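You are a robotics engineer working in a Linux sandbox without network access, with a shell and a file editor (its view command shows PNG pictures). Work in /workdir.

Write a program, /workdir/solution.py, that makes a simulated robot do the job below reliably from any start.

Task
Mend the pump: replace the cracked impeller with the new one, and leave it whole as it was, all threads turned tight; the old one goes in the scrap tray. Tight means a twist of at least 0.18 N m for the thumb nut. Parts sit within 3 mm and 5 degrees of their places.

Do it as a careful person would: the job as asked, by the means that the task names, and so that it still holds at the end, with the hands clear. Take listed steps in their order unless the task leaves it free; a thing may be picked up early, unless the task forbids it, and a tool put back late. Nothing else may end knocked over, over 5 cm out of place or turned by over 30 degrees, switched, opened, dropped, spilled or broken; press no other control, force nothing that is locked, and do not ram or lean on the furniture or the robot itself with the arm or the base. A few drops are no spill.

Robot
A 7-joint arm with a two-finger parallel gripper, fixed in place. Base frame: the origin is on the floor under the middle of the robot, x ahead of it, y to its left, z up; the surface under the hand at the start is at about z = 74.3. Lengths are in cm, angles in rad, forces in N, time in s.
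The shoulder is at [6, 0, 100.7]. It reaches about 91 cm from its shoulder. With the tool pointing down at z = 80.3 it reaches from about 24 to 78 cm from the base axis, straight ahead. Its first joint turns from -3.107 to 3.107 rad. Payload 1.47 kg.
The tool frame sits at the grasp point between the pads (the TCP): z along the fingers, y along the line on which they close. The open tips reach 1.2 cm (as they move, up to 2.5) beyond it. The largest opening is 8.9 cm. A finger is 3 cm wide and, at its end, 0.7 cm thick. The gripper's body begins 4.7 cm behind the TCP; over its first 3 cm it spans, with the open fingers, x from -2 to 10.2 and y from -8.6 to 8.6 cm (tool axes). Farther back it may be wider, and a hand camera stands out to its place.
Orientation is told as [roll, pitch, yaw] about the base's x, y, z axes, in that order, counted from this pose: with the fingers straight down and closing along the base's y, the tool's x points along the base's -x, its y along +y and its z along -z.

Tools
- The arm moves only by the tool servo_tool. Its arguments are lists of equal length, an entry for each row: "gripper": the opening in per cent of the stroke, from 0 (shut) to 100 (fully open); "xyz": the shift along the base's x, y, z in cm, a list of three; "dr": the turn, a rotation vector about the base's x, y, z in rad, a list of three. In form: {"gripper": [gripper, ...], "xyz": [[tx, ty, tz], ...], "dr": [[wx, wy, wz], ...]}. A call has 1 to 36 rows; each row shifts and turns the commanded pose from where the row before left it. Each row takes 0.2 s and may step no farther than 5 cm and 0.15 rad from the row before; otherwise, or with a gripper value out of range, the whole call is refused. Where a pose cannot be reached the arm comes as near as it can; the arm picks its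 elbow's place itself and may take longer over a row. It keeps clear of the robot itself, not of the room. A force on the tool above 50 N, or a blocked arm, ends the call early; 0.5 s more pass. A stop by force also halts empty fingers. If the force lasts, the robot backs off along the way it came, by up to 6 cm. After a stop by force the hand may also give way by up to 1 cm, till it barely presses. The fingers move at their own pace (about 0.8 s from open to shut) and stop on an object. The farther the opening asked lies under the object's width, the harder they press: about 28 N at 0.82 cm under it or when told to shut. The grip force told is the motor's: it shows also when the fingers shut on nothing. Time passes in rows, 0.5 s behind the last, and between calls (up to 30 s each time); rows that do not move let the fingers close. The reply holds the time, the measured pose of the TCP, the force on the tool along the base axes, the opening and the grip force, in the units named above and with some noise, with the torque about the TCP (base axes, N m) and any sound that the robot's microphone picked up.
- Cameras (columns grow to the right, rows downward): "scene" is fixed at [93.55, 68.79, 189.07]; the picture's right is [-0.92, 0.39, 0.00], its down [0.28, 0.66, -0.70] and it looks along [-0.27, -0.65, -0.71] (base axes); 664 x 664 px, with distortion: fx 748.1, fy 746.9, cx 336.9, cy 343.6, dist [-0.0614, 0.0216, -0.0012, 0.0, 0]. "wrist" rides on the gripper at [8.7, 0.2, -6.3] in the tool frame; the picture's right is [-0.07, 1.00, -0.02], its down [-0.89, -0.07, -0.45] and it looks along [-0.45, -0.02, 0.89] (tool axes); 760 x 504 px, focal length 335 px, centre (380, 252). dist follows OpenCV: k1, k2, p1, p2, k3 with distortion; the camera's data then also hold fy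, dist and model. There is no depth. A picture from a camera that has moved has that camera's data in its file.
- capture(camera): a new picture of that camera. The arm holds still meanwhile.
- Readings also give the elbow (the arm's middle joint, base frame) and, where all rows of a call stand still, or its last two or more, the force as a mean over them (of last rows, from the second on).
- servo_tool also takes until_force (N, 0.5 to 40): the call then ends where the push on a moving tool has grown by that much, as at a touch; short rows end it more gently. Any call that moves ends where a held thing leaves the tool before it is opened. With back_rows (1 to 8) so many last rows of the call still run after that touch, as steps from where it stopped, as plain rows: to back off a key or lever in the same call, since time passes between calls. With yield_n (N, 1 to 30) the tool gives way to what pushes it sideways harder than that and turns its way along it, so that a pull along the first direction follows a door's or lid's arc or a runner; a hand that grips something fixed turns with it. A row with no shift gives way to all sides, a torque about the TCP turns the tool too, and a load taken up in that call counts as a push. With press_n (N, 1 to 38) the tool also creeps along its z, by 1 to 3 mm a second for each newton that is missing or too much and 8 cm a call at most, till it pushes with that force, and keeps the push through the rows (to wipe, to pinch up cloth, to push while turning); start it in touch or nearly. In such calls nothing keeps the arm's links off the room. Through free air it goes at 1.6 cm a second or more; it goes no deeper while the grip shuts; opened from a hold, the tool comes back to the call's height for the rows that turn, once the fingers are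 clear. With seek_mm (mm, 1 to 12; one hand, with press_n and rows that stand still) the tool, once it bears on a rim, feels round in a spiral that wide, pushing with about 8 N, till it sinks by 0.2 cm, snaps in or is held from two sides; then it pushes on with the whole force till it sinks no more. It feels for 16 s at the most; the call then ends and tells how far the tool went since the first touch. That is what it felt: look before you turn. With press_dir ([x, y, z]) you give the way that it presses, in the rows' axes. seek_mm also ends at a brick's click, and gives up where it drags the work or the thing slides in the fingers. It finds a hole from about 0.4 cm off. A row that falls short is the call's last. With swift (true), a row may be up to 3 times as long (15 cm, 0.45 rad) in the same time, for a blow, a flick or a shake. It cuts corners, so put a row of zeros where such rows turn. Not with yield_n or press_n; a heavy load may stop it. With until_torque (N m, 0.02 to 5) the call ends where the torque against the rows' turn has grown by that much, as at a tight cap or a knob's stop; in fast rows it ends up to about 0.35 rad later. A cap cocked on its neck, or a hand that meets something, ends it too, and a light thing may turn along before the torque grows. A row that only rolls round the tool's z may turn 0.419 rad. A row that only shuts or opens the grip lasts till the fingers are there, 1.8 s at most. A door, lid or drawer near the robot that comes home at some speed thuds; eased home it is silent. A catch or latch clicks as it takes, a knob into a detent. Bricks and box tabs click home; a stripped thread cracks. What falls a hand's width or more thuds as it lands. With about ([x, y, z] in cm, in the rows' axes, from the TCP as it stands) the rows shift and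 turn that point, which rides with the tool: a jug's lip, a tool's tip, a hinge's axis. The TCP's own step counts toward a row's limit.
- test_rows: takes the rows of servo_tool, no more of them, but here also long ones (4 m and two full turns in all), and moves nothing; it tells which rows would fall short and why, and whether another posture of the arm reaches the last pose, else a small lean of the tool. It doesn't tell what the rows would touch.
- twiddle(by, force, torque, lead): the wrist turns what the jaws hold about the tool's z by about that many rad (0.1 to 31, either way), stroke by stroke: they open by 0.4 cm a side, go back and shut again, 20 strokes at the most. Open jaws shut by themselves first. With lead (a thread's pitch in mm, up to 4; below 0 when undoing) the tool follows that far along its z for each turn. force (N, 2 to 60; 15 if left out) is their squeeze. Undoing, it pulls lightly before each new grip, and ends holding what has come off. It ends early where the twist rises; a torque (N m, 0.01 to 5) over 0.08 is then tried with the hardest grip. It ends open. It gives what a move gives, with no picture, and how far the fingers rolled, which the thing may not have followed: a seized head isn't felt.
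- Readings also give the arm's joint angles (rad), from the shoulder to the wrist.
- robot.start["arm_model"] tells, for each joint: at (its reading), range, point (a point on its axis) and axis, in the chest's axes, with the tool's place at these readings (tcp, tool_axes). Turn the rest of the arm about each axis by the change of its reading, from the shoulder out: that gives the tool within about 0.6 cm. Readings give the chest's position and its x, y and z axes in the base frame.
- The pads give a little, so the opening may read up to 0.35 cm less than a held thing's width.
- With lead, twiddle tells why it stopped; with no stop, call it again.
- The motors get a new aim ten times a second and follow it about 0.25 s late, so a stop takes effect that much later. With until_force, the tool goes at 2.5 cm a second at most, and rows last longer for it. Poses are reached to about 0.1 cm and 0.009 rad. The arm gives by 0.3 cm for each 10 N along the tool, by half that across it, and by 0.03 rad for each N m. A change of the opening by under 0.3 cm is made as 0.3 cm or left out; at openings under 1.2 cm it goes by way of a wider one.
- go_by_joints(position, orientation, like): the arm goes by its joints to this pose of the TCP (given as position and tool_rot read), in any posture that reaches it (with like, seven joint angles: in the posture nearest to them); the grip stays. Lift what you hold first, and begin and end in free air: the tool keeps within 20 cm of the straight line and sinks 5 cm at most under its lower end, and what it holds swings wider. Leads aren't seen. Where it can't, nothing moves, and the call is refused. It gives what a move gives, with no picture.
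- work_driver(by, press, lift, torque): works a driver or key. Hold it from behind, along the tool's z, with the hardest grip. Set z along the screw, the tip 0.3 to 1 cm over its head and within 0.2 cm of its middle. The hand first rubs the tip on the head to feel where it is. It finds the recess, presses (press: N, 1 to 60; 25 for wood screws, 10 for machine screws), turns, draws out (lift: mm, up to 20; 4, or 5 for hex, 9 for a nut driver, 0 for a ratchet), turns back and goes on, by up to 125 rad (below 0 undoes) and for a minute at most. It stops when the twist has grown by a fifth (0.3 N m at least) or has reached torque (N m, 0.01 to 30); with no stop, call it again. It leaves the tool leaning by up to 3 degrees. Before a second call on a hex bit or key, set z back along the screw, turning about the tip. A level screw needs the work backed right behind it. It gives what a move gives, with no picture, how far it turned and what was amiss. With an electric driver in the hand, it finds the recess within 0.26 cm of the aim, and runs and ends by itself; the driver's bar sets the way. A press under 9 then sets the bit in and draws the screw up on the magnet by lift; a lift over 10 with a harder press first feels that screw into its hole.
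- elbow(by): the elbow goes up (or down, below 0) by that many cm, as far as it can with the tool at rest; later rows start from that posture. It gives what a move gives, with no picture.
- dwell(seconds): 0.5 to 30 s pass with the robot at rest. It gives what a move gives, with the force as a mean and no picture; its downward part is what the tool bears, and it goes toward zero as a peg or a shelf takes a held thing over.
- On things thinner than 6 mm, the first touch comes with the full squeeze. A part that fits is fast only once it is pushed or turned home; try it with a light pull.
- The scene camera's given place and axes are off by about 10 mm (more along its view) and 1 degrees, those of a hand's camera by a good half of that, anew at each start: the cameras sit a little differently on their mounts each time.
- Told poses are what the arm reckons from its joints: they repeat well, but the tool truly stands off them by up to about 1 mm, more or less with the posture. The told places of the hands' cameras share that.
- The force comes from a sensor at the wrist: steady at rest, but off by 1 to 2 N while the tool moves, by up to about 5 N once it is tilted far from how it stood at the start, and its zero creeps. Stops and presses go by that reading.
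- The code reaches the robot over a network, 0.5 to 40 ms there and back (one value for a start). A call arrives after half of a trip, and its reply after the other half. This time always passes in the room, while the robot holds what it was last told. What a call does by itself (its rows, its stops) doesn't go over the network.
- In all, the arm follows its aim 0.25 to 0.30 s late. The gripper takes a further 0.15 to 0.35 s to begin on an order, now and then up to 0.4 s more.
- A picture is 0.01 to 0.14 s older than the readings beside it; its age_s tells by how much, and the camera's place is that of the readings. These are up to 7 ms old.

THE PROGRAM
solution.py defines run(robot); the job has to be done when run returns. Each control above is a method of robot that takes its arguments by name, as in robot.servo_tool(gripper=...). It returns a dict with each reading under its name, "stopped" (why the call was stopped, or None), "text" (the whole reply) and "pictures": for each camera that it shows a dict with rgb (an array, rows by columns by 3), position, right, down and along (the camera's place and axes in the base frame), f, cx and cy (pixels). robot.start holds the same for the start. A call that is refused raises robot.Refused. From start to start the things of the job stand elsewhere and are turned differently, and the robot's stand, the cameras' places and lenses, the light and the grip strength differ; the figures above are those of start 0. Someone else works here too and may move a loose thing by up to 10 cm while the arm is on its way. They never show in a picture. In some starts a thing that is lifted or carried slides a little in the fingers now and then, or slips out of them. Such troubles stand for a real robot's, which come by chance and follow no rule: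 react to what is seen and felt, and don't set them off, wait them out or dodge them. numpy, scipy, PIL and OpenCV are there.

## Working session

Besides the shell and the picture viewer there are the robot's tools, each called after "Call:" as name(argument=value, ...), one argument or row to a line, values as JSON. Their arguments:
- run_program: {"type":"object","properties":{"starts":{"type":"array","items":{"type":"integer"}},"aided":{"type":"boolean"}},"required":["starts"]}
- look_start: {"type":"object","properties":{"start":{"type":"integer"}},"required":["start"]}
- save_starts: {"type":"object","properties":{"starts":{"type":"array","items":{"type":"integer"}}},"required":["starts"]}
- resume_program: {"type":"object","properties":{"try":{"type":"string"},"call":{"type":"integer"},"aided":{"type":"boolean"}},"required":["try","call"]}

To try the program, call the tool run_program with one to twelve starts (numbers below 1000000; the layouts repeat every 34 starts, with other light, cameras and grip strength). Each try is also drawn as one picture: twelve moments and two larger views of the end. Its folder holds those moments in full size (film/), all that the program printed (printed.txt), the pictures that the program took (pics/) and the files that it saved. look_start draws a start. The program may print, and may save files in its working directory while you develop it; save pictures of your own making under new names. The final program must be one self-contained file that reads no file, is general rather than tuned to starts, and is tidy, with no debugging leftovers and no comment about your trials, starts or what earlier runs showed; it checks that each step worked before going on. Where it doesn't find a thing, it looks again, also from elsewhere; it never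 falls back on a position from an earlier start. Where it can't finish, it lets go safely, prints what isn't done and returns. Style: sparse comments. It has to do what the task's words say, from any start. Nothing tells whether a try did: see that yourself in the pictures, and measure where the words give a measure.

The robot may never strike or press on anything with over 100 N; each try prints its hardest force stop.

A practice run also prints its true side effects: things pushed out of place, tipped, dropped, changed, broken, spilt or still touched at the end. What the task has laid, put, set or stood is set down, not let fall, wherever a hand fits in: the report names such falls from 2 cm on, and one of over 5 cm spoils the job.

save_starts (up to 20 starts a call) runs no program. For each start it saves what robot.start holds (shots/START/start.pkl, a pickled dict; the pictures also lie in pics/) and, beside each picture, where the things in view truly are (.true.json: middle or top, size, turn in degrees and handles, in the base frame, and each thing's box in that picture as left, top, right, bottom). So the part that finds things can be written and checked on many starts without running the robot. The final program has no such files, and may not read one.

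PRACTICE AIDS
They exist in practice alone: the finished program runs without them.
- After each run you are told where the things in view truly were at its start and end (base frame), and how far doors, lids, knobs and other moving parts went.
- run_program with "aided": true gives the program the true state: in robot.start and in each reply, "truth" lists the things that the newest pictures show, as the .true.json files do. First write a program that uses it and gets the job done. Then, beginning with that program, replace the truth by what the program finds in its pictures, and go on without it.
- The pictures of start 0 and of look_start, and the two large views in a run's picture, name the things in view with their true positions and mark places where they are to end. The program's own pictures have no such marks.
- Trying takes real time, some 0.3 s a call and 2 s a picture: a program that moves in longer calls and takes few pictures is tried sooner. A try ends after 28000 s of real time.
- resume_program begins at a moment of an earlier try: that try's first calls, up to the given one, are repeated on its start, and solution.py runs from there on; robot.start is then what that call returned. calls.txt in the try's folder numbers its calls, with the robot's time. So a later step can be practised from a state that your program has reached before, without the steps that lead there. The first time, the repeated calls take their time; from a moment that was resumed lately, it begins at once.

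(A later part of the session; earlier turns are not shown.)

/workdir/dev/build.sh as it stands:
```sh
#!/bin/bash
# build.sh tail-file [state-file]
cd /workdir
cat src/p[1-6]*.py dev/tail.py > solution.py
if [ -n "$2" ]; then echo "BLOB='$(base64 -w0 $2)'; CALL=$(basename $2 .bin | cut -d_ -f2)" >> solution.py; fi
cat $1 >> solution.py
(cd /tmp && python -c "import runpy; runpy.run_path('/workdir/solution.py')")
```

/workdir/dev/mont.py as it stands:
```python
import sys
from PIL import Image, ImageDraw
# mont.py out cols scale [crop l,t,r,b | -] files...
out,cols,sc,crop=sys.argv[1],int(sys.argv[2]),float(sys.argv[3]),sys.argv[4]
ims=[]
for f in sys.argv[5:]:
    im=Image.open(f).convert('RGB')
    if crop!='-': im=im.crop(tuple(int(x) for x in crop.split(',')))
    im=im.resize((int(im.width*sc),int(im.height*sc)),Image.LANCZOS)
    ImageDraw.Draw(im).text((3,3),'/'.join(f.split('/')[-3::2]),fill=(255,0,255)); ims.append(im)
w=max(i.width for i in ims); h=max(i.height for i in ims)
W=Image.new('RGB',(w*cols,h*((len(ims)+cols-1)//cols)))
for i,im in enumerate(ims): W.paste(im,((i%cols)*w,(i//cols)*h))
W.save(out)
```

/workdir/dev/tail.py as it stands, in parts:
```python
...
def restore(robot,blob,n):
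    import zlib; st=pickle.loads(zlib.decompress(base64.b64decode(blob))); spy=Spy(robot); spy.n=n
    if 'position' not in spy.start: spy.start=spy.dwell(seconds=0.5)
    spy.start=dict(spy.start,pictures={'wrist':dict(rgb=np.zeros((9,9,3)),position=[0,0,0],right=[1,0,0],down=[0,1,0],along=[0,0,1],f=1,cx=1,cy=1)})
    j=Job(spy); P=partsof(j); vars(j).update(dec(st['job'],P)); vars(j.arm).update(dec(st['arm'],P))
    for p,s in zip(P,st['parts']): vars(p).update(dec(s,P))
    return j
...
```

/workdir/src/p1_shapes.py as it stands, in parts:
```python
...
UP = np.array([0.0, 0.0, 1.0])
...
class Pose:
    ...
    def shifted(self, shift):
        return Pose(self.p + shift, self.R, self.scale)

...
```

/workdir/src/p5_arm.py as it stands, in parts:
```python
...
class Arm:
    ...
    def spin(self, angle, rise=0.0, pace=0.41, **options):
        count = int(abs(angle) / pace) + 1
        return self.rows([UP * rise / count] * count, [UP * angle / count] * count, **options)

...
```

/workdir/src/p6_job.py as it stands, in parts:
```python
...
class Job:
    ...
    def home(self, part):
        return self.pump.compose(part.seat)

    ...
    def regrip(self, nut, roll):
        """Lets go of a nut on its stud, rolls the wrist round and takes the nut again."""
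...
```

Call:
run_program(
  starts=[0,4,13,25],
  aided=true,
)

```text
start 0: the program ran to its end; ended at 188 s after 91 calls; force stops 0; side effects: none; picture: runs/015_start0/film.png
truly, at the start (base frame, cm): new impeller middle [24.9, -33.9, 75.6], turned 53.0 degrees; pump housing middle [58.3, -28.2, 89.0], turned -133.0 degrees; pump strainer middle [60.0, -29.8, 90.9], turned -133.0 degrees; thumb nut middle [64.7, -24.9, 90.9], turned -133.0 degrees; thumb nut middle [55.4, -34.6, 90.9], turned -133.0 degrees; sump scrap top [41.4, -40.6, 74.7], turned -129.0 degrees; scrap tray middle [41.4, -40.6, 75.5], turned -129.0 degrees
truly, at the end (base frame, cm): pump housing middle [58.3, -28.2, 89.0], turned -133.0 degrees; pump strainer middle [60.0, -29.8, 90.9], turned -133.0 degrees; thumb nut middle [51.4, -62.5, 75.1], turned 21.0 degrees; thumb nut middle [55.4, -34.6, 90.9], turned -133.0 degrees; green round brick middle [88.4, 11.8, 75.4], turned -90.0 degrees; white two-by-four brick middle [87.5, 18.1, 75.4], turned -163.0 degrees; white round brick middle [78.1, 18.4, 75.4], turned 26.0 degrees; red two-by-two sloped brick middle [98.9, 16.3, 75.4], turned 79.0 degrees; blue two-by-two brick middle [89.9, 25.4, 75.4], turned -136.0 degrees; black two-by-four brick middle [83.4, 30.9, 75.4], turned 46.0 degrees; blue base plate middle [103.1, 34.0, 74.8], turned 49.0 degrees; leaflet middle [95.5, -24.8, 87.0], turned -143.0 degrees; leaflet middle [126.9, 7.4, 87.0], turned -156.0 degrees
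DROP thumb nut 156.1 [ 52.02 -46.89  97.65]
TROUBLE a place is out of the arm's reach

start 4: the program ran to its end; ended at 817 s after 407 calls; force stops 0; side effects: none; picture: runs/015_start4/film.png
truly, at the start (base frame, cm): new impeller middle [22.7, -49.1, 76.2], turned 107.0 degrees; pump housing middle [35.0, -55.7, 88.4], turned -148.0 degrees; pump strainer middle [36.2, -57.5, 90.1], turned -148.0 degrees; thumb nut middle [41.4, -54.4, 90.0], turned -148.0 degrees; thumb nut middle [31.0, -60.7, 90.0], turned -148.0 degrees; sump scrap top [24.4, -75.5, 75.4], turned -158.0 degrees
truly, at the end (base frame, cm): pump housing middle [35.0, -55.8, 88.4], turned -148.0 degrees; pump strainer middle [36.2, -57.5, 90.1], turned -149.0 degrees; thumb nut middle [41.4, -54.4, 90.0], turned 102.0 degrees; thumb nut middle [31.0, -60.7, 90.0], turned 69.0 degrees; cracked impeller middle [25.2, -76.1, 76.6], turned -180.0 degrees; sump scrap top [24.4, -75.5, 75.4], turned -158.0 degrees; scrap tray middle [24.4, -75.5, 76.2], turned -158.0 degrees; leaflet middle [67.7, -64.9, 87.7], turned -132.0 degrees

start 13: the program ran to its end; ended at 678 s after 338 calls; force stops 0; side effects: sump impeller is still touched; picture: runs/015_start13/film.png
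truly, at the start (base frame, cm): new impeller middle [21.0, -47.9, 76.3], turned -78.0 degrees; pump housing middle [45.0, -38.8, 90.1], turned -138.0 degrees; pump strainer middle [46.7, -40.6, 92.1], turned -138.0 degrees; thumb nut middle [51.8, -36.0, 92.0], turned -138.0 degrees; thumb nut middle [41.5, -45.3, 92.0], turned -138.0 degrees; sump scrap top [36.1, -52.9, 76.1], turned 106.0 degrees; scrap tray middle [36.1, -52.9, 76.9], turned 106.0 degrees
truly, at the end (base frame, cm): new impeller middle [46.7, -40.4, 93.2], turned -78.0 degrees; pump housing middle [57.8, -24.3, 76.9], turned -93.0 degrees; pump strainer middle [41.9, -20.6, 76.4], turned -93.0 degrees; thumb nut middle [24.8, -35.2, 75.8], turned 52.0 degrees; thumb nut middle [29.5, -29.2, 75.8], turned 113.0 degrees; cracked impeller middle [36.4, -52.6, 77.5], turned 40.0 degrees; sump scrap top [36.1, -52.9, 76.1], turned 106.0 degrees; scrap tray middle [36.1, -52.9, 76.9], turned 106.0 degrees; leaflet middle [81.9, -28.8, 87.4], turned -133.0 degrees
TROUBLE the new impeller does not go on

start 25: the program ran to its end; ended at 510 s after 255 calls; force stops 1, the hardest at 50 N; side effects: none; picture: runs/015_start25/film.png
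truly, at the start (base frame, cm): new impeller middle [43.5, -49.8, 74.4], turned -6.0 degrees; pump housing middle [57.0, -31.9, 86.2], turned -128.0 degrees; pump strainer middle [58.6, -33.2, 87.9], turned -128.0 degrees; thumb nut middle [62.2, -28.5, 87.8], turned -128.0 degrees; thumb nut middle [55.0, -37.9, 87.8], turned -128.0 degrees; sump scrap top [54.9, -58.9, 73.6], turned -114.0 degrees
truly, at the end (base frame, cm): new impeller middle [69.3, -17.9, 77.8], turned 9.0 degrees; pump housing middle [67.3, -18.0, 74.9], turned -83.0 degrees; pump strainer middle [46.4, -21.3, 74.5], turned -78.0 degrees; thumb nut middle [37.8, -37.2, 74.0], turned 101.0 degrees; thumb nut middle [55.9, -12.2, 74.0], turned 125.0 degrees; cracked impeller middle [54.3, -59.0, 74.8], turned -98.0 degrees; sump scrap top [54.9, -58.9, 73.6], turned -114.0 degrees; scrap tray middle [54.9, -58.9, 74.4], turned -114.0 degrees
TROUBLE the housing is not to be seen
```

```bash
cd /workdir; for s in 4 13 25; do echo == $s; grep -v "^  #" runs/015_start$s/log.txt | grep -v choose_spot | cut -c1-170 | sed -n '/pull_imp/,$p' | head -60; done; ls runs/015_start0/pics | tr '\n' ' '
```

```text
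== 4
> pull_impeller @ 163
< seek  cracked impeller [36.17, -57.54, 86.94] 1.5 = <[36.24, -57.52, 86.9] yaw 31.3 tilt 0.0 s 0.952> 0.75 [4.52 4.33 4.13]
> scrap cracked impeller @ 178
< grip cracked impeller True in hand <[-0.39, -0.01, -3.82] yaw 2.3 tilt 0.0 s 0.952>
> fetch new impeller @ 187
> locate new impeller @ 187
< seek  new impeller [22.69, -49.14, 75.09] 2 = <[22.71, -49.11, 75.05] yaw 107.5 tilt 0.0 s 0.952> 0.88 [5.28 5.18 4.6 ]
< seek  new impeller [22.71, -49.11, 75.05] 2 = <[22.74, -49.19, 75.07] yaw 107.2 tilt 0.0 s 0.952> 0.77 [5.04 4.93 4.12]
> insert new impeller @ 202
< grip new impeller True in hand <[-0.02, -0.03, -3.98] yaw 148.8 tilt 1.9 s 0.952>
< grip new impeller True in hand <[-0.05, -0.01, -3.95] yaw 149.4 tilt 1.8 s 0.952>
touch new impeller 1.14 entry 1.54 [ 0.03 -0.04]
insert new impeller -0.03
> press_home new impeller 38 @ 215
pressed new impeller -0.89
> fetch housing @ 219
> locate housing @ 219
< seek  housing [52.67, -46.33, 75.09] 2 = <[52.64, -46.32, 75.04] yaw -103.3 tilt 0.0 s 0.952> 0.87 [4.89 4.94 4.97]
< seek  housing [52.64, -46.32, 75.04] 2 = <[52.65, -46.3, 75.08] yaw -103.2 tilt 0.0 s 0.952> 0.80 [4.48 4.49 4.53]
> insert housing @ 230
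< grip housing True in hand <[-0.06, -0.01, -4.76] yaw 179.9 tilt 0.6 s 0.952>
< grip housing True in hand <[-0.06, -0.0, -4.75] yaw 179.9 tilt 0.8 s 0.952>
touch housing 0.13 entry 3.4 [-0.05 -0.04]
insert housing 0.13
> fetch strainer @ 244
> locate strainer @ 244
< seek  strainer [14.78, -59.01, 75.09] 2 = <[14.85, -58.97, 75.15] yaw 31.6 tilt 0.0 s 0.952> 0.87 [4.43 4.45 4.49]
< seek  strainer [14.85, -58.97, 75.15] 2 = <[14.83, -58.96, 75.14] yaw 31.5 tilt 0.0 s 0.952> 0.81 [4.43 4.45 4.51]
> insert strainer @ 259
< grip strainer True in hand <[0.01, -0.01, -3.17] yaw -0.1 tilt 0.0 s 0.952>
< grip strainer True in hand <[0.01, -0.02, -3.18] yaw -0.1 tilt 0.0 s 0.952>
touch strainer 0.15 entry 1.22 [0.01 0.01]
insert strainer 0.15
> press_home strainer 8 @ 272
pressed strainer 0.12
> fetch thumb nut @ 275
> locate thumb nut @ 275
< seek  thumb nut [40.23, -37.42, 75.09] 2 = <[40.15, -37.48, 75.06] yaw 0.0 tilt 0.0 s 0.952> 0.80 [5.39 5.25 4.56]
< seek  thumb nut [40.15, -37.48, 75.06] 2 = <[40.18, -37.41, 75.05] yaw 0.0 tilt 0.0 s 0.952> 0.65 [4.98 4.8  4.15]
> start_nut thumb nut @ 286
< grip thumb nut True in hand <[0.12, -0.0, -2.84] yaw -31.6 tilt 0.2 s 0.952>
nut touch [ 0.05 -0.06 -0.43]
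> tighten thumb nut @ 297
nut over seat [ 0.   0.  -0.2]
> fetch thumb nut @ 342
> locate thumb nut @ 342
< seek  thumb nut [34.29, -41.12, 75.09] 2 = <[34.31, -40.98, 75.08] yaw 0.0 tilt 0.0 s 0.952> 0.78 [5.03 4.87 4.2 ]
< seek  thumb nut [34.31, -40.98, 75.08] 2 = <[34.33, -41.12, 74.93] yaw 0.0 tilt 0.0 s 0.952> 0.64 [4.52 4.33 3.68]
> start_nut thumb nut @ 353
< grip thumb nut True in hand <[0.03, 0.0, -2.78] yaw 88.5 tilt 0.7 s 0.952>
nut touch [-0.    0.03 -0.44]
> tighten thumb nut @ 363
nut over seat [ 0.    0.   -0.22]
== 13
> pull_impeller @ 187
< seek  cracked impeller [46.65, -40.61, 88.39] 1.5 = <[46.63, -40.64, 88.44] yaw 42.3 tilt 0.0 s 1.082> 0.81 [4.66 4.49 4.31]
> scrap cracked impeller @ 202
< grip cracked impeller True in hand <[-0.17, 0.07, -4.12] yaw 179.8 tilt 2.2 s 1.082>
< grip cracked impeller True in hand <[0.04, 0.01, -4.13] yaw 177.8 tilt 0.0 s 1.082>
< grip cracked impeller True in hand <[0.04, 0.01, -4.13] yaw 177.7 tilt 0.0 s 1.082>
> fetch new impeller @ 225
> locate new impeller @ 225
< seek  new impeller [20.98, -47.89, 74.92] 2 = <[21.04, -47.85, 74.87] yaw 102.2 tilt 0.0 s 1.082> 0.87 [5.27 5.19 4.74]
< seek  new impeller [21.04, -47.85, 74.87] 2 = <[20.97, -47.89, 74.99] yaw 102.1 tilt 0.0 s 1.082> 0.73 [4.93 4.81 4.14]
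> insert new impeller @ 243
< grip new impeller True in hand <[-0.24, -0.0, -3.9] yaw -118.8 tilt 0.0 s 1.082>
< grip new impeller True in hand <[-0.26, -0.05, -3.9] yaw -119.8 tilt 0.6 s 1.082>
touch new impeller 1.77 entry 1.75 [ 0.06 -0.01]
insert new impeller 1.0
< grip new impeller True in hand <[-0.25, 0.03, -4.5] yaw -56.6 tilt 2.9 s 1.082>
touch new impeller 1.68 entry 1.75 [0.11 0.04]
insert new impeller 1.38
< grip new impeller True in hand <[0.46, 0.05, -4.4] yaw 7.8 tilt 10.7 s 1.082>
touch new impeller 1.52 entry 1.75 [ 0.03 -0.03]
insert new impeller 1.52
< grip new impeller True in hand <[0.36, 0.03, -4.19] yaw 69.0 tilt 13.0 s 1.082>
touch new impeller 1.56 entry 1.75 [-0.04 -0.01]
insert new impeller 0.96
< grip new impeller True in hand <[-0.01, 0.05, -4.32] yaw 129.4 tilt 4.2 s 1.082>
touch new impeller 1.75 entry 1.75 [ 0.07 -0.06]
insert new impeller 1.62
< grip new impeller True in hand <[0.43, 0.05, -4.32] yaw -171.0 tilt 11.6 s 1.082>
touch new impeller 1.59 entry 1.75 [-0.03 -0.1 ]
insert new impeller 1.59
< grip new impeller True in hand <[0.33, 0.05, -4.25] yaw -110.4 tilt 10.9 s 1.082>
touch new impeller 1.48 entry 1.75 [ 0.1  -0.01]
insert new impeller 0.83
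< grip new impeller True in hand <[-0.18, 0.11, -4.23] yaw -49.7 tilt 2.8 s 1.082>
touch new impeller 1.84 entry 1.75 [ 0.06 -0.03]
insert new impeller 1.65
< grip new impeller True in hand <[0.4, 0.07, -4.29] yaw 9.4 tilt 11.2 s 1.082>
touch new impeller 1.68 entry 1.75 [-0.04 -0.01]
insert new impeller 1.71
< grip new impeller True in hand <[0.29, 0.07, -4.26] yaw 70.0 tilt 9.4 s 1.082>
touch new impeller 1.45 entry 1.75 [ 0.12 -0.04]
insert new impeller 0.85
< grip new impeller True in hand <[-0.22, 0.05, -4.28] yaw 129.7 tilt 0.0 s 1.082>
touch new impeller 1.76 entry 1.75 [ 0.02 -0.01]
insert new impeller 1.56
< grip new impeller True in hand <[0.32, 0.06, -4.27] yaw -170.5 tilt 9.7 s 1.082>
touch new impeller 1.65 entry 1.75 [-0.06  0.02]
insert new impeller 1.6
== 25
> pull_impeller @ 181
< seek  cracked impeller [58.55, -33.14, 84.83] 1.5 = <[58.55, -33.15, 84.91] yaw 52.0 tilt 0.0 s 0.925> 0.78 [4.37 4.14 3.81]
> scrap cracked impeller @ 193
< grip cracked impeller True in hand <[-0.27, 0.05, -3.66] yaw -179.4 tilt 0.0 s 0.925>
> fetch new impeller @ 202
> locate new impeller @ 202
< seek  new impeller [43.48, -49.84, 73.31] 2 = <[43.41, -49.89, 73.17] yaw 173.3 tilt 0.0 s 0.925> 0.80 [5.09 4.98 3.54]
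< seek  new impeller [43.41, -49.89, 73.17] 2 = <[43.47, -50.02, 73.22] yaw 173.2 tilt 0.0 s 0.925> 0.68 [4.57 4.43 3.3 ]
> insert new impeller @ 218
< grip new impeller True in hand <[-0.15, -0.02, -3.8] yaw -90.3 tilt 0.0 s 0.925>
< grip new impeller True in hand <[-0.25, -0.01, -3.69] yaw -90.0 tilt 0.0 s 0.925>
touch new impeller 1.28 entry 1.5 [ 0.03 -0.04]
insert new impeller 0.13
> press_home new impeller 38 @ 229
pressed new impeller -0.83
> fetch housing @ 235
> locate housing @ 235
< seek  housing [69.5, -17.6, 73.31] 2 = <[69.43, -17.55, 73.26] yaw -82.9 tilt 0.0 s 0.925> 0.79 [4.84 4.88 4.96]
< seek  housing [69.43, -17.55, 73.26] 2 = None  
> locate housing @ 242
< seek  housing [69.43, -17.55, 73.31] 2 = None  
< seek  housing [69.43, -17.55, 73.31] 16 = None  
< seek  housing [58.55, -33.14, 73.31] 50 = None  
< seek  housing [58.55, -33.14, 73.31] 50 = None  
< seek  housing [58.55, -33.14, 73.31] 50 = None  
< seek  housing [58.55, -33.14, 73.31] 50 = None  
< seek  housing [58.55, -33.14, 73.31] 50 = None  
000_scene.json 000_scene.png 000_wrist.json 000_wrist.png 003_wrist.json 003_wrist.png 005_wrist.json 005_wrist.png 008_wrist.json 008_wrist.png 010_wrist.json 010_wrist.png 012_wrist.json 012_wrist.png 015_wrist.json 015_wrist.png 017_wrist.json 017_wrist.png 020_wrist.json 020_wrist.png 092_wrist.json 092_wrist.png 094_wrist.json 094_wrist.png 095_scene.json 095_scene.png 098_wrist.json 098_wrist.png 100_wrist.json 100_wrist.png 103_wrist.json 103_wrist.png 108_wrist.json 108_wrist.png 113_wrist.json 113_wrist.png 
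```

```bash
cd /workdir; sed -n '/> press_home new/,/> fetch housing/p' runs/015_start25/log.txt | cut -c1-290; sed -n '/> press_home new/,/> fetch housing/p' runs/015_start4/log.txt | cut -c1-290; grep -n "#23[6-9]\|#24[0-2]" runs/015_start25/log.txt | cut -c1-270;  sed -n '/> start_nut thumb nut @ 286/,/> fetch thumb/p' runs/015_start4/log.txt | cut -c1-215 | grep -v "gap 3\.[45]"
```

```text
> press_home new impeller 38 @ 229
  #230 servo 1 [0.0, 0.0, 0.0, 0.0]  t 458.0 p [58.36, -33.0, 88.87] r [0.0, 0.004, 2.482] F [0.3, -0.1, 0.4] T -0.02 gap 1.64 27.6 q3,7 -0.037 0.084 
  #231 servo 2 [0.19, -0.14, 0.0, 0.0]  t 458.9 p [58.39, -33.02, 88.88] r [0.0, -0.005, 2.482] F [-4.1, 3.3, 2.1] T -0.02 gap 1.64 27.9 q3,7 -0.037 0.084 
  #232 servo 2 [0.16, -0.12, -0.01, 0.0]  t 459.8 p [58.42, -33.02, 88.85] r [0.002, -0.012, 2.482] F [-8.7, 6.0, 3.9] T -0.04 gap 1.64 27.9 q3,7 -0.037 0.084 
  #233 servo 2 [0.13, -0.12, 0.02, -0.0]  t 460.8 p [58.4, -33.02, 88.84] r [-0.003, -0.004, 2.484] F [-10.8, 8.5, 5.0] T -0.01 gap 1.64 27.8 q3,7 -0.035 0.08 
  #234 servo 36 [0.0, 0.0, -3.5, 0.0] {'_force': 38} t 467.4 p [58.57, -33.14, 88.64] r [-0.002, 0.007, 2.48] F [-3.2, 2.0, 2.9] T -0.02 gap 1.64 28.1 q3,7 -0.04 0.084 ['stopped in row 31: the force on the tool passed its limit at']
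pressed new impeller -0.83
  #235 servo 1 [0.0, 0.0, 1.5, 0.0]  t 468.1 p [58.53, -33.13, 88.89] r [-0.002, 0.002, 2.48] F [3.4, -2.5, -14.2] T -0.01 gap 1.64 28.4 q3,7 -0.042 0.084 
> fetch housing @ 235
> press_home new impeller 38 @ 215
  #216 servo 1 [0.0, 0.0, 0.0, 0.0]  t 436.8 p [36.15, -57.56, 91.15] r [0.005, -0.033, 1.082] F [0.1, 0.1, -0.3] T -0.01 gap 1.69 27.6 q3,7 -0.04 0.942 
  #217 servo 2 [0.02, 0.02, 0.0, 0.0]  t 437.7 p [36.18, -57.49, 91.14] r [0.0, -0.007, 1.08] F [-0.3, 1.1, -0.1] T -0.02 gap 1.69 28.0 q3,7 -0.047 0.953 
  #218 servo 36 [0.0, 0.0, -3.5, 0.0] {'_force': 38} t 444.6 p [36.12, -57.57, 90.75] r [-0.005, -0.002, 1.079] F [-0.7, 1.4, 2.0] T -0.01 gap 1.66 27.7 q3,7 -0.058 0.951 ['stopped in row 32: the force on the tool changed by as much ']
pressed new impeller -0.89
  #219 servo 1 [0.0, 0.0, 1.5, 0.0]  t 445.4 p [36.12, -57.56, 90.77] r [0.0, -0.003, 1.077] F [4.1, -8.0, -17.4] T -0.05 gap 1.66 28.0 q3,7 -0.059 0.953 
> fetch housing @ 219
273:  #236 servo 4 [0.0, 0.0, 7.37, 0.0]  t 469.6 p [58.65, -33.22, 97.45] r [0.0, 0.009, 2.48] F [0.1, -0.1, -0.1] T -0.01 gap 1.64 27.7 q3,7 -0.047 0.086 
274:  #237 go_by 0  {'sition': [69.5, -17.6, 96.26]} t 471.4 p [69.36, -17.77, 96.19] r [-0.002, 0.003, 2.768] F [-0.2, -0.2, 0.0] T 0.0 gap 1.64 29.0 q3,7 0.047 0.113 
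275:  #238 capture
277:  #239 go_by 0  {'sition': [69.43, -17.55, 96.26]} t 475.4 p [69.46, -17.55, 96.21] r [0.0, 0.0, -1.449] F [-0.1, -0.2, 0.0] T -0.01 gap 1.64 28.4 q3,7 0.021 -1.957 
278:  #240 servo 1 [0.0, 0.0, 0.0, 0.0]  t 476.7 p [69.46, -17.55, 96.21] r [0.0, 0.0, -1.449] F [0.0, -0.2, 0.1] T -0.01 gap 5.04 0.1 q3,7 0.021 -1.957 ['heard: thud']
279:  #241 servo 6 [-0.03, -0.0, -16.15, 0.0] {'_force': 6} t 483.9 p [69.37, -17.54, 80.19] r [0.002, 0.0, -1.449] F [0.3, -0.1, 1.3] T 0.0 gap 5.04 0.6 q3,7 0.031 -1.95 
280:  #242 capture
> start_nut thumb nut @ 286
  #287 servo 8 [0.0, 0.0, 18.66, -0.0]  t 558.1 p [40.19, -37.41, 98.55] r [-0.002, 0.002, 0.552] F [-0.7, 0.0, -0.7] T -0.01 gap 2.48 28.0 q3,7 -0.058 1.758 
  #288 go_by 0  {'sition': [41.36, -54.35, 98.49]} t 563.8 p [41.35, -54.34, 98.48] r [-0.002, 0.0, -1.436] F [-0.9, 0.1, -1.2] T 0.0 gap 2.48 27.7 q3,7 0.017 -2.693 
  #289 servo 3 [0.02, 0.01, -4.62, 0.0] {'_force': 5} t 566.4 p [41.39, -54.35, 93.83] r [0.005, 0.003, -1.436] F [-0.7, 0.1, -0.8] T 0.01 gap 2.48 27.9 q3,7 0.021 -2.697 
  #290 capture
< grip thumb nut True in hand <[0.12, -0.0, -2.84] yaw -31.6 tilt 0.2 s 0.952>
  #291 servo 2 [-0.05, 0.11, -0.56, 0.0]  t 567.5 p [41.33, -54.26, 93.33] r [0.007, 0.003, -1.436] F [-0.5, 0.2, -0.7] T 0.0 gap 2.48 27.9 q3,7 0.021 -2.697 
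  #292 servo 2 [0.01, 0.02, -0.06, 0.0]  t 568.5 p [41.34, -54.26, 93.32] r [-0.002, 0.0, -1.436] F [-0.3, -0.1, -0.9] T 0.01 gap 2.48 28.0 q3,7 0.019 -2.691 
  #293 servo 12 [0.0, 0.0, -1.2, 0.0] {'_force': 3} t 570.8 p [41.39, -54.3, 92.54] r [-0.002, 0.0, -1.436] F [-0.5, 0.0, -0.6] T 0.0 gap 2.48 28.2 q3,7 0.019 -2.691 ['stopped in row 9: the force on the tool changed
nut touch [ 0.05 -0.06 -0.43]
  #294 servo 1 [0.0, 0.0, -0.1, 0.0]  t 571.5 p [41.38, -54.3, 92.54] r [-0.002, -0.002, -1.436] F [0.7, -2.4, 0.2] T 0.0 gap 2.48 28.0 q3,7 0.019 -2.69 
  #295 servo 36 [0.0, 0.0, -0.1, -5.2] {'about': [0.01, -0.12, -2.84], 'torque': 0.12} t 579.7 p [41.31, -54.34, 92.44] r [-0.002, -0.005, -0.36] F [3.2, -1.7, -1.4] T 0.02 gap 2.48 28.0 q3,7 -0.853 2.21 
  #296 servo 3 [0.0, 0.0, 0.45, 0.0]  t 580.9 p [41.31, -54.34, 92.44] r [-0.002, -0.005, -0.36] F [4.4, -4.4, -8.3] T 0.03 gap 2.48 28.6 q3,7 -0.853 2.21 
  #297 servo 1 [0.0, 0.0, -0.4, 0.0]  t 581.6 p [41.31, -54.34, 92.44] r [-0.002, -0.005, -0.36] F [3.4, -2.4, -2.8] T 0.02 gap 2.48 28.0 q3,7 -0.853 2.21 
> tighten thumb nut @ 297
  #301 servo 1 [0.0, 0.0, 0.0, 0.0]  t 588.5 p [41.39, -54.35, 92.4] r [-0.005, 0.005, -1.436] F [0.3, -0.1, -0.4] T -0.02 gap 2.48 27.8 q3,7 0.063 -2.677 
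  #302 servo 22 [0.0, 0.0, -0.09, -5.4] {'torque': 0.1} t 595.1 p [41.38, -54.32, 92.32] r [-0.005, 0.004, -0.552] F [-0.7, -0.1, -0.8] T 0.0 gap 2.48 27.9 q3,7 -0.852 2.409 
  #305 servo 1 [0.0, 0.0, 0.0, 0.0]  t 601.1 p [41.38, -54.35, 92.35] r [-0.003, 0.0, -1.431] F [0.3, 0.0, -0.2] T 0.0 gap 2.45 27.9 q3,7 0.059 -2.683 
  #306 servo 22 [0.0, 0.0, -0.09, -5.4] {'torque': 0.1} t 606.9 p [41.39, -54.33, 92.26] r [-0.001, 0.0, -0.546] F [-0.3, -0.1, -0.7] T -0.03 gap 2.45 28.2 q3,7 -0.853 2.4 
  #309 servo 1 [0.0, 0.0, 0.0, 0.0]  t 613.6 p [41.36, -54.34, 92.23] r [-0.004, 0.005, -1.433] F [0.2, 0.4, -0.2] T 0.0 gap 2.41 27.6 q3,7 0.063 -2.681 
  #310 servo 22 [0.0, 0.0, -0.09, -5.4] {'torque': 0.1} t 621.3 p [41.38, -54.33, 92.13] r [-0.003, 0.005, -0.552] F [-0.7, 0.0, -2.7] T -0.02 gap 2.41 27.8 q3,7 -0.852 2.409 
  #313 servo 1 [0.0, 0.0, 0.0, 0.0]  t 628.0 p [41.35, -54.32, 92.09] r [0.0, 0.0, -1.435] F [0.8, -0.1, -0.3] T 0.01 gap 2.48 28.2 q3,7 0.065 -2.679 
  #314 servo 22 [0.0, 0.0, -0.09, -5.4] {'torque': 0.1} t 634.6 p [41.37, -54.32, 92.0] r [0.0, 0.0, -0.548] F [-0.5, -0.1, -2.8] T -0.02 gap 2.48 27.9 q3,7 -0.878 2.391 
  #317 servo 1 [0.0, 0.0, 0.0, 0.0]  t 641.3 p [41.38, -54.37, 91.96] r [-0.003, 0.002, -1.436] F [0.3, 0.0, -0.4] T 0.02 gap 2.45 28.0 q3,7 0.03 -2.688 
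  #318 servo 22 [0.0, 0.0, -0.09, -5.4] {'torque': 0.1} t 647.6 p [41.4, -54.33, 91.88] r [-0.004, -0.002, -0.171] F [0.0, 0.8, -0.4] T -0.04 gap 2.45 28.0 q3,7 -0.82 2.033 ['stopped in row 21: the torque grew by th
nut over seat [ 0.   0.  -0.2]
  #321 servo 1 [0.0, 0.0, 0.0, 0.0]  t 652.4 p [41.4, -54.34, 92.01] r [0.0, -0.002, -3.135] F [-1.2, 1.2, -0.6] T 0.0 gap 2.41 28.2 q3,7 -0.23 -1.079 
  #322 servo 4 [0.0, 0.0, 0.0, -0.1]  t 653.8 p [41.4, -54.34, 92.01] r [0.0, -0.002, 3.054] F [-0.4, 0.4, -0.3] T 0.05 gap 2.41 27.9 q3,7 -0.248 -0.991 
  #323 servo 4 [0.0, 0.0, 0.0, -0.1]  t 655.2 p [41.4, -54.34, 92.01] r [0.0, -0.002, 2.955] F [-1.0, 0.3, -0.5] T 0.06 gap 2.41 28.2 q3,7 -0.264 -0.897 
  #324 servo 4 [0.0, 0.0, 0.0, -0.1]  t 656.5 p [41.4, -54.34, 92.01] r [0.0, -0.002, 2.854] F [-0.6, 0.1, -0.5] T 0.06 gap 2.41 27.7 q3,7 -0.281 -0.799 
  #325 servo 4 [0.0, 0.0, 0.0, -0.1]  t 657.9 p [41.4, -54.34, 92.01] r [0.0, -0.002, 2.75] F [-0.8, 1.0, 0.3] T 0.07 gap 2.41 27.5 q3,7 -0.298 -0.705 
  #326 servo 4 [0.0, 0.0, 0.0, -0.1]  t 659.3 p [41.39, -54.34, 92.01] r [0.0, 0.0, 2.651] F [-0.7, -0.4, -0.6] T 0.08 gap 2.41 27.2 q3,7 -0.314 -0.611 
  #327 servo 4 [0.0, 0.0, 0.0, -0.1]  t 660.6 p [41.39, -54.35, 92.0] r [0.0, 0.0, 2.554] F [-1.0, 0.7, -0.2] T 0.07 gap 2.41 27.9 q3,7 -0.33 -0.518 
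  #328 servo 4 [0.0, 0.0, 0.0, -0.1]  t 662.0 p [41.39, -54.35, 92.0] r [0.0, 0.0, 2.452] F [-0.7, -0.1, -0.6] T 0.07 gap 2.41 27.6 q3,7 -0.347 -0.422 
  #329 servo 4 [0.0, 0.0, 0.0, -0.1]  t 663.4 p [41.39, -54.35, 92.0] r [0.0, 0.0, 2.356] F [-0.5, 0.2, -0.6] T 0.07 gap 2.41 27.7 q3,7 -0.363 -0.333 
  #332 servo 1 [0.0, 0.0, 0.0, 0.0]  t 667.3 p [41.4, -54.34, 91.93] r [-0.007, -0.005, -3.133] F [-0.6, -0.2, -0.6] T 0.01 gap 2.45 27.5 q3,7 -0.222 -1.077 
  #333 servo 4 [0.0, 0.0, 0.0, -0.1]  t 668.6 p [41.4, -54.35, 91.93] r [-0.007, -0.005, 3.054] F [-0.4, 0.3, -0.7] T 0.07 gap 2.45 28.6 q3,7 -0.274 -1.0 
  #334 servo 4 [0.0, 0.0, 0.0, -0.1]  t 670.0 p [41.4, -54.35, 91.93] r [-0.007, -0.005, 2.951] F [-1.0, 0.0, -0.4] T 0.06 gap 2.45 27.3 q3,7 -0.29 -0.904 
  #335 servo 4 [0.0, 0.0, 0.0, -0.1]  t 671.4 p [41.4, -54.35, 91.93] r [-0.007, -0.003, 2.85] F [-0.5, 0.2, -0.6] T 0.07 gap 2.45 28.1 q3,7 -0.307 -0.808 
  #336 servo 4 [0.0, 0.0, 0.0, -0.1]  t 672.7 p [41.4, -54.35, 91.93] r [-0.007, -0.003, 2.756] F [-1.1, 0.3, -0.7] T 0.08 gap 2.45 27.9 q3,7 -0.321 -0.719 
  #337 servo 4 [0.0, 0.0, 0.0, -0.1]  t 674.1 p [41.4, -54.35, 91.93] r [-0.007, -0.004, 2.655] F [-1.5, 0.3, -0.4] T 0.07 gap 2.45 28.1 q3,7 -0.339 -0.625 
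  #338 servo 4 [0.0, 0.0, 0.0, -0.1]  t 675.5 p [41.39, -54.35, 91.93] r [-0.007, -0.004, 2.552] F [-0.8, 0.1, -0.5] T 0.09 gap 2.45 27.5 q3,7 -0.354 -0.527 
  #339 servo 4 [0.0, 0.0, 0.0, -0.1]  t 676.8 p [41.39, -54.35, 91.92] r [-0.007, -0.004, 2.457] F [-0.7, 0.4, -0.5] T 0.08 gap 2.45 27.3 q3,7 -0.37 -0.44 
  #340 servo 4 [0.0, 0.0, 0.0, -0.1]  t 678.2 p [41.39, -54.35, 91.92] r [-0.007, -0.003, 2.356] F [-1.2, 0.1, -0.4] T 0.09 gap 2.45 28.1 q3,7 -0.386 -0.346 
> fetch thumb nut @ 342
```

```bash
cd /workdir; grep -n "0.09, 5.4\]\|^> " runs/015_start4/log.txt | cut -c1-175 | head -20; sed -n '/> tighten thumb nut @ 363/,$p' runs/015_start4/log.txt | grep -v "gap 3\.[45]" | sed 's/ p \[.*\] F/ F/' | cut -c1-150 | tail -26; cat > dev/x2.py <<'E'
def run(robot):
    job=restore(robot,BLOB,340); arm=job.arm; nut=job.nuts[0]
    def tr():
        r=robot.capture(camera='wrist'); return [(t['centre'],t['yaw']) for t in r['truth'] if t['name']=='thumb nut']
    print(tr())
    for k in range(12):
        arm.spin(-0.24,pace=0.05); print(arm.twist,arm.push,round(np.degrees(arm.yaw)),tr()[0],arm.reading['text'].count('heard'))
    nut.pose=job.home(nut).shifted(-0.2*UP)
    job.regrip(nut,2.6)
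    for k in range(12):
        arm.spin(-0.24,pace=0.05); print(arm.twist,arm.push,round(np.degrees(arm.yaw)),tr()[0],arm.reading['text'].count('heard'))
E
dev/build.sh dev/x2.py runs/015_start4/state_297.bin
```

```text
1:> survey @ 0
29:> unscrew thumb nut @ 20
38:  #29 servo 14 [0.0, 0.0, 0.09, 5.4]  t 72.7 p [41.35, -54.33, 92.24] r [0.002, -0.002, -1.437] F [0.3, 0.0, -2.7] T 0.0 gap 2.48 28.0 q3,7 0.696 -2.459 
44:  #35 servo 14 [0.0, 0.0, 0.09, 5.4]  t 84.8 p [41.36, -54.34, 92.42] r [0.0, -0.002, -1.44] F [0.0, -0.1, -0.4] T 0.02 gap 2.41 28.0 q3,7 0.667 -2.466 
50:  #41 servo 14 [0.0, 0.0, 0.09, 5.4]  t 96.8 p [41.36, -54.38, 92.39] r [0.0, -0.002, -1.429] F [2.1, -2.9, -3.2] T -0.02 gap 2.45 27.3 q3,7 0.648 -2.484 
57:  #48 servo 14 [0.0, 0.0, 0.09, 5.4]  t 110.2 p [41.34, -54.29, 92.47] r [0.0, 0.002, -1.433] F [-0.5, -1.1, -2.2] T 0.02 gap 2.48 28.1 q3,7 0.627 -2.489 
63:  #54 servo 14 [0.0, 0.0, 0.09, 5.4]  t 124.0 p [41.36, -54.31, 92.7] r [0.002, 0.004, -1.435] F [-0.5, -1.2, -1.4] T 0.03 gap 2.45 28.1 q3,7 0.621 -2.492 
69:  #60 servo 14 [0.0, 0.0, 0.09, 5.4]  t 136.8 p [41.34, -54.33, 92.85] r [0.004, 0.003, -1.438] F [-1.1, -1.1, -0.1] T 0.03 gap 2.45 27.6 q3,7 0.623 -2.489 
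75:  #66 servo 14 [0.0, 0.0, 0.09, 5.4]  t 148.0 p [41.38, -54.28, 92.71] r [0.002, 0.004, -1.433] F [-0.3, -1.2, -0.9] T 0.01 gap 2.48 27.8 q3,7 0.595 -2.501 
78:> park thumb nut @ 68
87:> unscrew thumb nut @ 75
95:  #83 servo 14 [0.0, 0.0, 0.09, 5.4]  t 187.2 p [30.99, -60.76, 92.19] r [-0.005, -0.004, -1.62] F [-2.4, -1.3, -2.7] T 0.01 gap 2.41 27.8 q3,7 0.604 -2.494 
101:  #89 servo 14 [0.0, 0.0, 0.09, 5.4]  t 198.4 p [30.97, -60.79, 92.39] r [-0.005, -0.002, -1.62] F [-2.0, -1.7, -0.6] T 0.01 gap 2.45 28.1 q3,7 0.595 -2.499 
108:  #96 servo 14 [0.0, 0.0, 0.09, 5.4]  t 210.4 p [30.96, -60.68, 92.36] r [0.0, 0.0, -1.615] F [1.8, 0.9, 0.0] T -0.03 gap 2.48 27.5 q3,7 0.593 -2.506 
114:  #102 servo 14 [0.0, 0.0, 0.09, 5.4]  t 221.6 p [30.96, -60.67, 92.48] r [0.003, 0.002, -1.625] F [2.5, 0.5, -2.7] T -0.02 gap 2.41 27.7 q3,7 0.586 -2.503 
120:  #108 servo 14 [0.0, 0.0, 0.09, 5.4]  t 232.7 p [30.96, -60.67, 92.63] r [0.005, 0.0, -1.621] F [1.8, 1.1, -0.4] T -0.01 gap 2.45 27.8 q3,7 0.586 -2.505 
127:  #115 servo 14 [0.0, 0.0, 0.09, 5.4]  t 244.8 p [30.97, -60.74, 92.64] r [-0.005, -0.002, -1.623] F [-2.7, -1.2, -0.5] T 0.02 gap 2.48 27.3 q3,7 0.607 -2.492 
133:  #121 servo 14 [0.0, 0.0, 0.09, 5.4]  t 256.0 p [31.02, -60.74, 92.83] r [-0.004, -0.003, -1.616] F [-1.2, -0.9, -0.5] T -0.01 gap 2.45 27.7 q3,7 0.607 -2.499 
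136:> park thumb nut @ 123
145:> lift_off strainer @ 130
> tighten thumb nut @ 363
  #366 servo 1 [0.0, 0.0, 0.0, 0.0]  t 728.6 F [-1.3, 0.5, -0.4] T 0.02 gap 2.41 28.2 q3,7 0.197 -2.642 
  #367 servo 22 [0.0, 0.0, -0.09, -5.4] {'torque': 0.1} t 734.8 F [-0.9, 0.6, -0.7] T -0.01 gap 2.41 28.4 q3,7 -0.723 2.445 
  #370 servo 1 [0.0, 0.0, 0.0, 0.0]  t 740.8 F [-0.7, 0.4, -0.6] T 0.02 gap 2.45 27.9 q3,7 0.18 -2.639 
  #371 servo 22 [0.0, 0.0, -0.09, -5.4] {'torque': 0.1} t 747.0 F [-0.9, 0.0, -2.8] T -0.03 gap 2.45 27.6 q3,7 -0.735 2.452 
  #374 servo 1 [0.0, 0.0, 0.0, 0.0]  t 753.8 F [-1.7, 0.3, -0.5] T 0.01 gap 2.45 27.4 q3,7 0.171 -2.644 
  #375 servo 22 [0.0, 0.0, -0.09, -5.4] {'torque': 0.1} t 759.6 F [1.4, 1.7, -0.6] T 0.02 gap 2.45 28.2 q3,7 -0.71 2.459 
  #378 servo 1 [0.0, 0.0, 0.0, 0.0]  t 765.5 F [-1.3, 0.3, -0.4] T 0.0 gap 2.41 28.0 q3,7 0.19 -2.634 
  #379 servo 22 [0.0, 0.0, -0.09, -5.4] {'torque': 0.1} t 770.4 F [0.6, 1.4, -0.7] T 0.03 gap 2.41 28.5 q3,7 -0.728 2.45 
  #382 servo 1 [0.0, 0.0, 0.0, 0.0]  t 776.1 F [0.2, 0.1, -0.5] T 0.02 gap 2.45 27.8 q3,7 0.178 -2.642 
  #383 servo 22 [0.0, 0.0, -0.09, -5.4] {'torque': 0.1} t 783.1 F [-1.4, 0.3, -2.7] T -0.01 gap 2.45 28.2 q3,7 -0.738 2.443 
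  #386 servo 1 [0.0, 0.0, 0.0, 0.0]  t 789.8 F [-0.2, -0.1, -0.5] T 0.0 gap 2.48 27.4 q3,7 0.171 -2.646 
  #387 servo 22 [0.0, 0.0, -0.09, -5.4] {'torque': 0.1} t 791.4 F [-0.6, 0.7, -0.1] T -0.11 gap 2.48 27.7 q3,7 0.01 -1.792 ['stopped in row 5: the tor
nut over seat [ 0.    0.   -0.22]
  #390 servo 1 [0.0, 0.0, 0.0, 0.0]  t 794.9 F [-1.0, 2.3, 0.5] T 0.01 gap 2.41 27.1 q3,7 -0.129 -1.04 
  #391 servo 4 [0.0, 0.0, 0.0, -0.1]  t 796.2 F [-0.9, 0.9, -0.4] T 0.16 gap 2.41 27.4 q3,7 -0.147 -0.951 
  #392 servo 4 [0.0, 0.0, 0.0, -0.1]  t 797.6 F [-0.7, 0.2, -0.5] T 0.16 gap 2.38 28.0 q3,7 -0.161 -0.866 
  #393 servo 4 [0.0, 0.0, 0.0, -0.1]  t 799.0 F [-0.6, 0.2, -0.8] T 0.21 gap 2.41 27.6 q3,7 -0.18 -0.77 
  #394 servo 4 [0.0, 0.0, 0.0, -0.1]  t 800.3 F [-0.9, -0.6, -0.6] T 0.2 gap 2.41 27.8 q3,7 -0.195 -0.679 
  #395 servo 4 [0.0, 0.0, 0.0, -0.1]  t 801.7 F [-0.4, 0.3, -0.8] T 0.31 gap 2.41 28.4 q3,7 -0.213 -0.588 
  #399 servo 1 [0.0, 0.0, 0.0, 0.0]  t 806.2 F [-0.7, -0.9, -0.7] T 0.05 gap 2.45 27.9 q3,7 -0.131 -1.045 
  #400 servo 4 [0.0, 0.0, 0.0, -0.1]  t 807.5 F [-0.7, -0.1, -0.7] T 0.27 gap 2.45 28.3 q3,7 -0.148 -0.951 
  #401 servo 4 [0.0, 0.0, 0.0, -0.1]  t 808.9 F [-0.5, -0.3, -0.2] T 0.17 gap 2.48 27.8 q3,7 -0.164 -0.859 
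  #402 servo 4 [0.0, 0.0, 0.0, -0.1]  t 810.3 F [-0.9, -0.2, -0.6] T 0.13 gap 2.45 28.1 q3,7 -0.183 -0.761 
  #403 servo 4 [0.0, 0.0, 0.0, -0.1]  t 811.6 F [0.0, -2.5, -0.7] T 0.16 gap 2.41 27.4 q3,7 -0.201 -0.668 
  #404 servo 4 [0.0, 0.0, 0.0, -0.1]  t 813.0 F [-0.6, 0.0, -0.4] T 0.34 gap 2.41 28.3 q3,7 -0.218 -0.578 
```

Call:
resume_program(
  try="015_start4",
  call=340,
  aided=true,
)

```text
start 4: the program ran to its end; ended at 728 s after 54 calls; force stops 0; side effects: sump nut0 is still touched; picture: runs/016_start4/film.png
truly, at the start (base frame, cm): new impeller middle [22.7, -49.1, 76.2], turned 107.0 degrees; pump housing middle [35.0, -55.7, 88.4], turned -148.0 degrees; pump strainer middle [36.2, -57.5, 90.1], turned -148.0 degrees; thumb nut middle [41.4, -54.4, 90.0], turned -148.0 degrees; thumb nut middle [31.0, -60.7, 90.0], turned -148.0 degrees; sump scrap top [24.4, -75.5, 75.4], turned -158.0 degrees
truly, at the end (base frame, cm): pump housing middle [35.0, -55.8, 88.4], turned -148.0 degrees; pump strainer middle [36.2, -57.5, 90.1], turned -149.0 degrees; thumb nut middle [41.4, -54.4, 90.0], turned 72.0 degrees; thumb nut middle [34.3, -41.0, 75.8], turned -153.0 degrees; cracked impeller middle [25.2, -76.1, 76.6], turned -180.0 degrees; sump scrap top [24.4, -75.5, 75.4], turned -158.0 degrees; leaflet middle [67.7, -64.9, 87.7], turned -132.0 degrees; scrap tray middle [24.4, -75.5, 76.2], turned -158.0 degrees
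[([41.4, -54.4, 90.0], 102.0), ([34.3, -41.0, 75.8], -153.0)]
0.22 -0.6 121 ([41.4, -54.4, 90.0], 89.0) 0
0.07 -0.3 107 ([41.4, -54.4, 90.0], 89.0) 0
0.2 0.0 94 ([41.4, -54.4, 90.0], 83.0) 0
0.24 -0.8 80 ([41.4, -54.4, 90.0], 77.0) 0
0.11 -0.6 66 ([41.4, -54.4, 90.0], 77.0) 0
0.21 0.1 53 ([41.4, -54.4, 90.0], 76.0) 0
0.1 -0.4 39 ([41.4, -54.4, 90.0], 76.0) 0
0.32 -0.5 25 ([41.4, -54.4, 90.0], 76.0) 0
0.16 -0.5 11 ([41.4, -54.4, 90.0], 76.0) 0
0.25 -0.7 -2 ([41.4, -54.4, 90.0], 75.0) 0
0.1 -0.8 -17 ([41.4, -54.4, 90.0], 75.0) 0
0.22 -1.9 -30 ([41.4, -54.4, 90.0], 75.0) 0
0.22 -0.5 -101 ([41.4, -54.4, 90.0], 74.0) 0
0.1 -0.8 -115 ([41.4, -54.4, 90.0], 74.0) 0
0.28 -0.7 -129 ([41.4, -54.4, 90.0], 74.0) 0
0.07 -0.9 -143 ([41.4, -54.4, 90.0], 74.0) 0
0.36 -0.2 -156 ([41.4, -54.4, 90.0], 74.0) 0
0.17 -0.5 -170 ([41.4, -54.4, 90.0], 73.0) 0
0.29 -0.9 176 ([41.4, -54.4, 90.0], 73.0) 0
0.17 -0.9 162 ([41.4, -54.4, 90.0], 73.0) 0
0.19 -0.8 149 ([41.4, -54.4, 90.0], 73.0) 0
0.2 -1.0 135 ([41.4, -54.4, 90.0], 73.0) 0
0.1 -0.8 121 ([41.4, -54.4, 90.0], 72.0) 0
0.25 -0.9 107 ([41.4, -54.4, 90.0], 72.0) 0
```

```bash
cd /workdir; grep -n "capture" runs/015_start13/log.txt | tr '\n' ' ' | cut -c1-900; echo; ls runs/015_start13/pics/*.png | xargs -n1 basename | tr '\n' ' '; echo; cat runs/015_start13/pics/003_wrist.json; python dev/mont.py v/a.png 3 0.66 - runs/015_start0/pics/09[2458]*.png runs/015_start0/pics/10[03]*.png
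```

```text
3:  #2 capture 5:  #4 capture 7:  #6 capture 9:  #8 capture 11:  #10 capture 13:  #12 capture 15:  #14 capture 17:  #16 capture 94:  #84 capture 165:  #152 capture 183:  #167 capture 202:  #183 capture 212:  #191 capture 216:  #195 capture 228:  #205 capture 230:  #207 capture 236:  #212 capture 238:  #214 capture 244:  #219 capture 246:  #221 capture 256:  #228 capture 260:  #231 capture 265:  #236 capture 277:  #246 capture 280:  #248 capture 289:  #254 capture 301:  #263 capture 312:  #271 capture 323:  #279 capture 334:  #287 capture 345:  #295 capture 356:  #303 capture 368:  #312 capture 377:  #318 capture 386:  #324 capture 397:  #332 capture 

000_scene.png 000_wrist.png 003_wrist.png 005_wrist.png 008_wrist.png 010_wrist.png 012_wrist.png 015_wrist.png 017_wrist.png 020_wrist.png 106_wrist.png 183_wrist.png 200_wrist.png 218_wrist.png 227_wrist.png 231_wrist.png 242_wrist.png 244_wrist.png 249_wrist.png 251_wrist.png 257_wrist.png 259_wrist.png 266_wrist.png 270_wrist.png 275_wrist.png 286_wrist.png 288_wrist.png 294_wrist.png 304_wrist.png 312_wrist.png 321_wrist.png 329_wrist.png 338_wrist.png 346_wrist.png 356_wrist.png 362_wrist.png 369_wrist.png 377_wrist.png 
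{"position": [38.02, -39.73, 112.39], "right": [0.1003, 0.9934, 0.0561], "down": [0.8523, -0.1149, 0.5103], "along": [0.5133, -0.0034, -0.8582], "f": 303.0, "cx": 380.0, "cy": 252.0, "age_s": 0.022}
```

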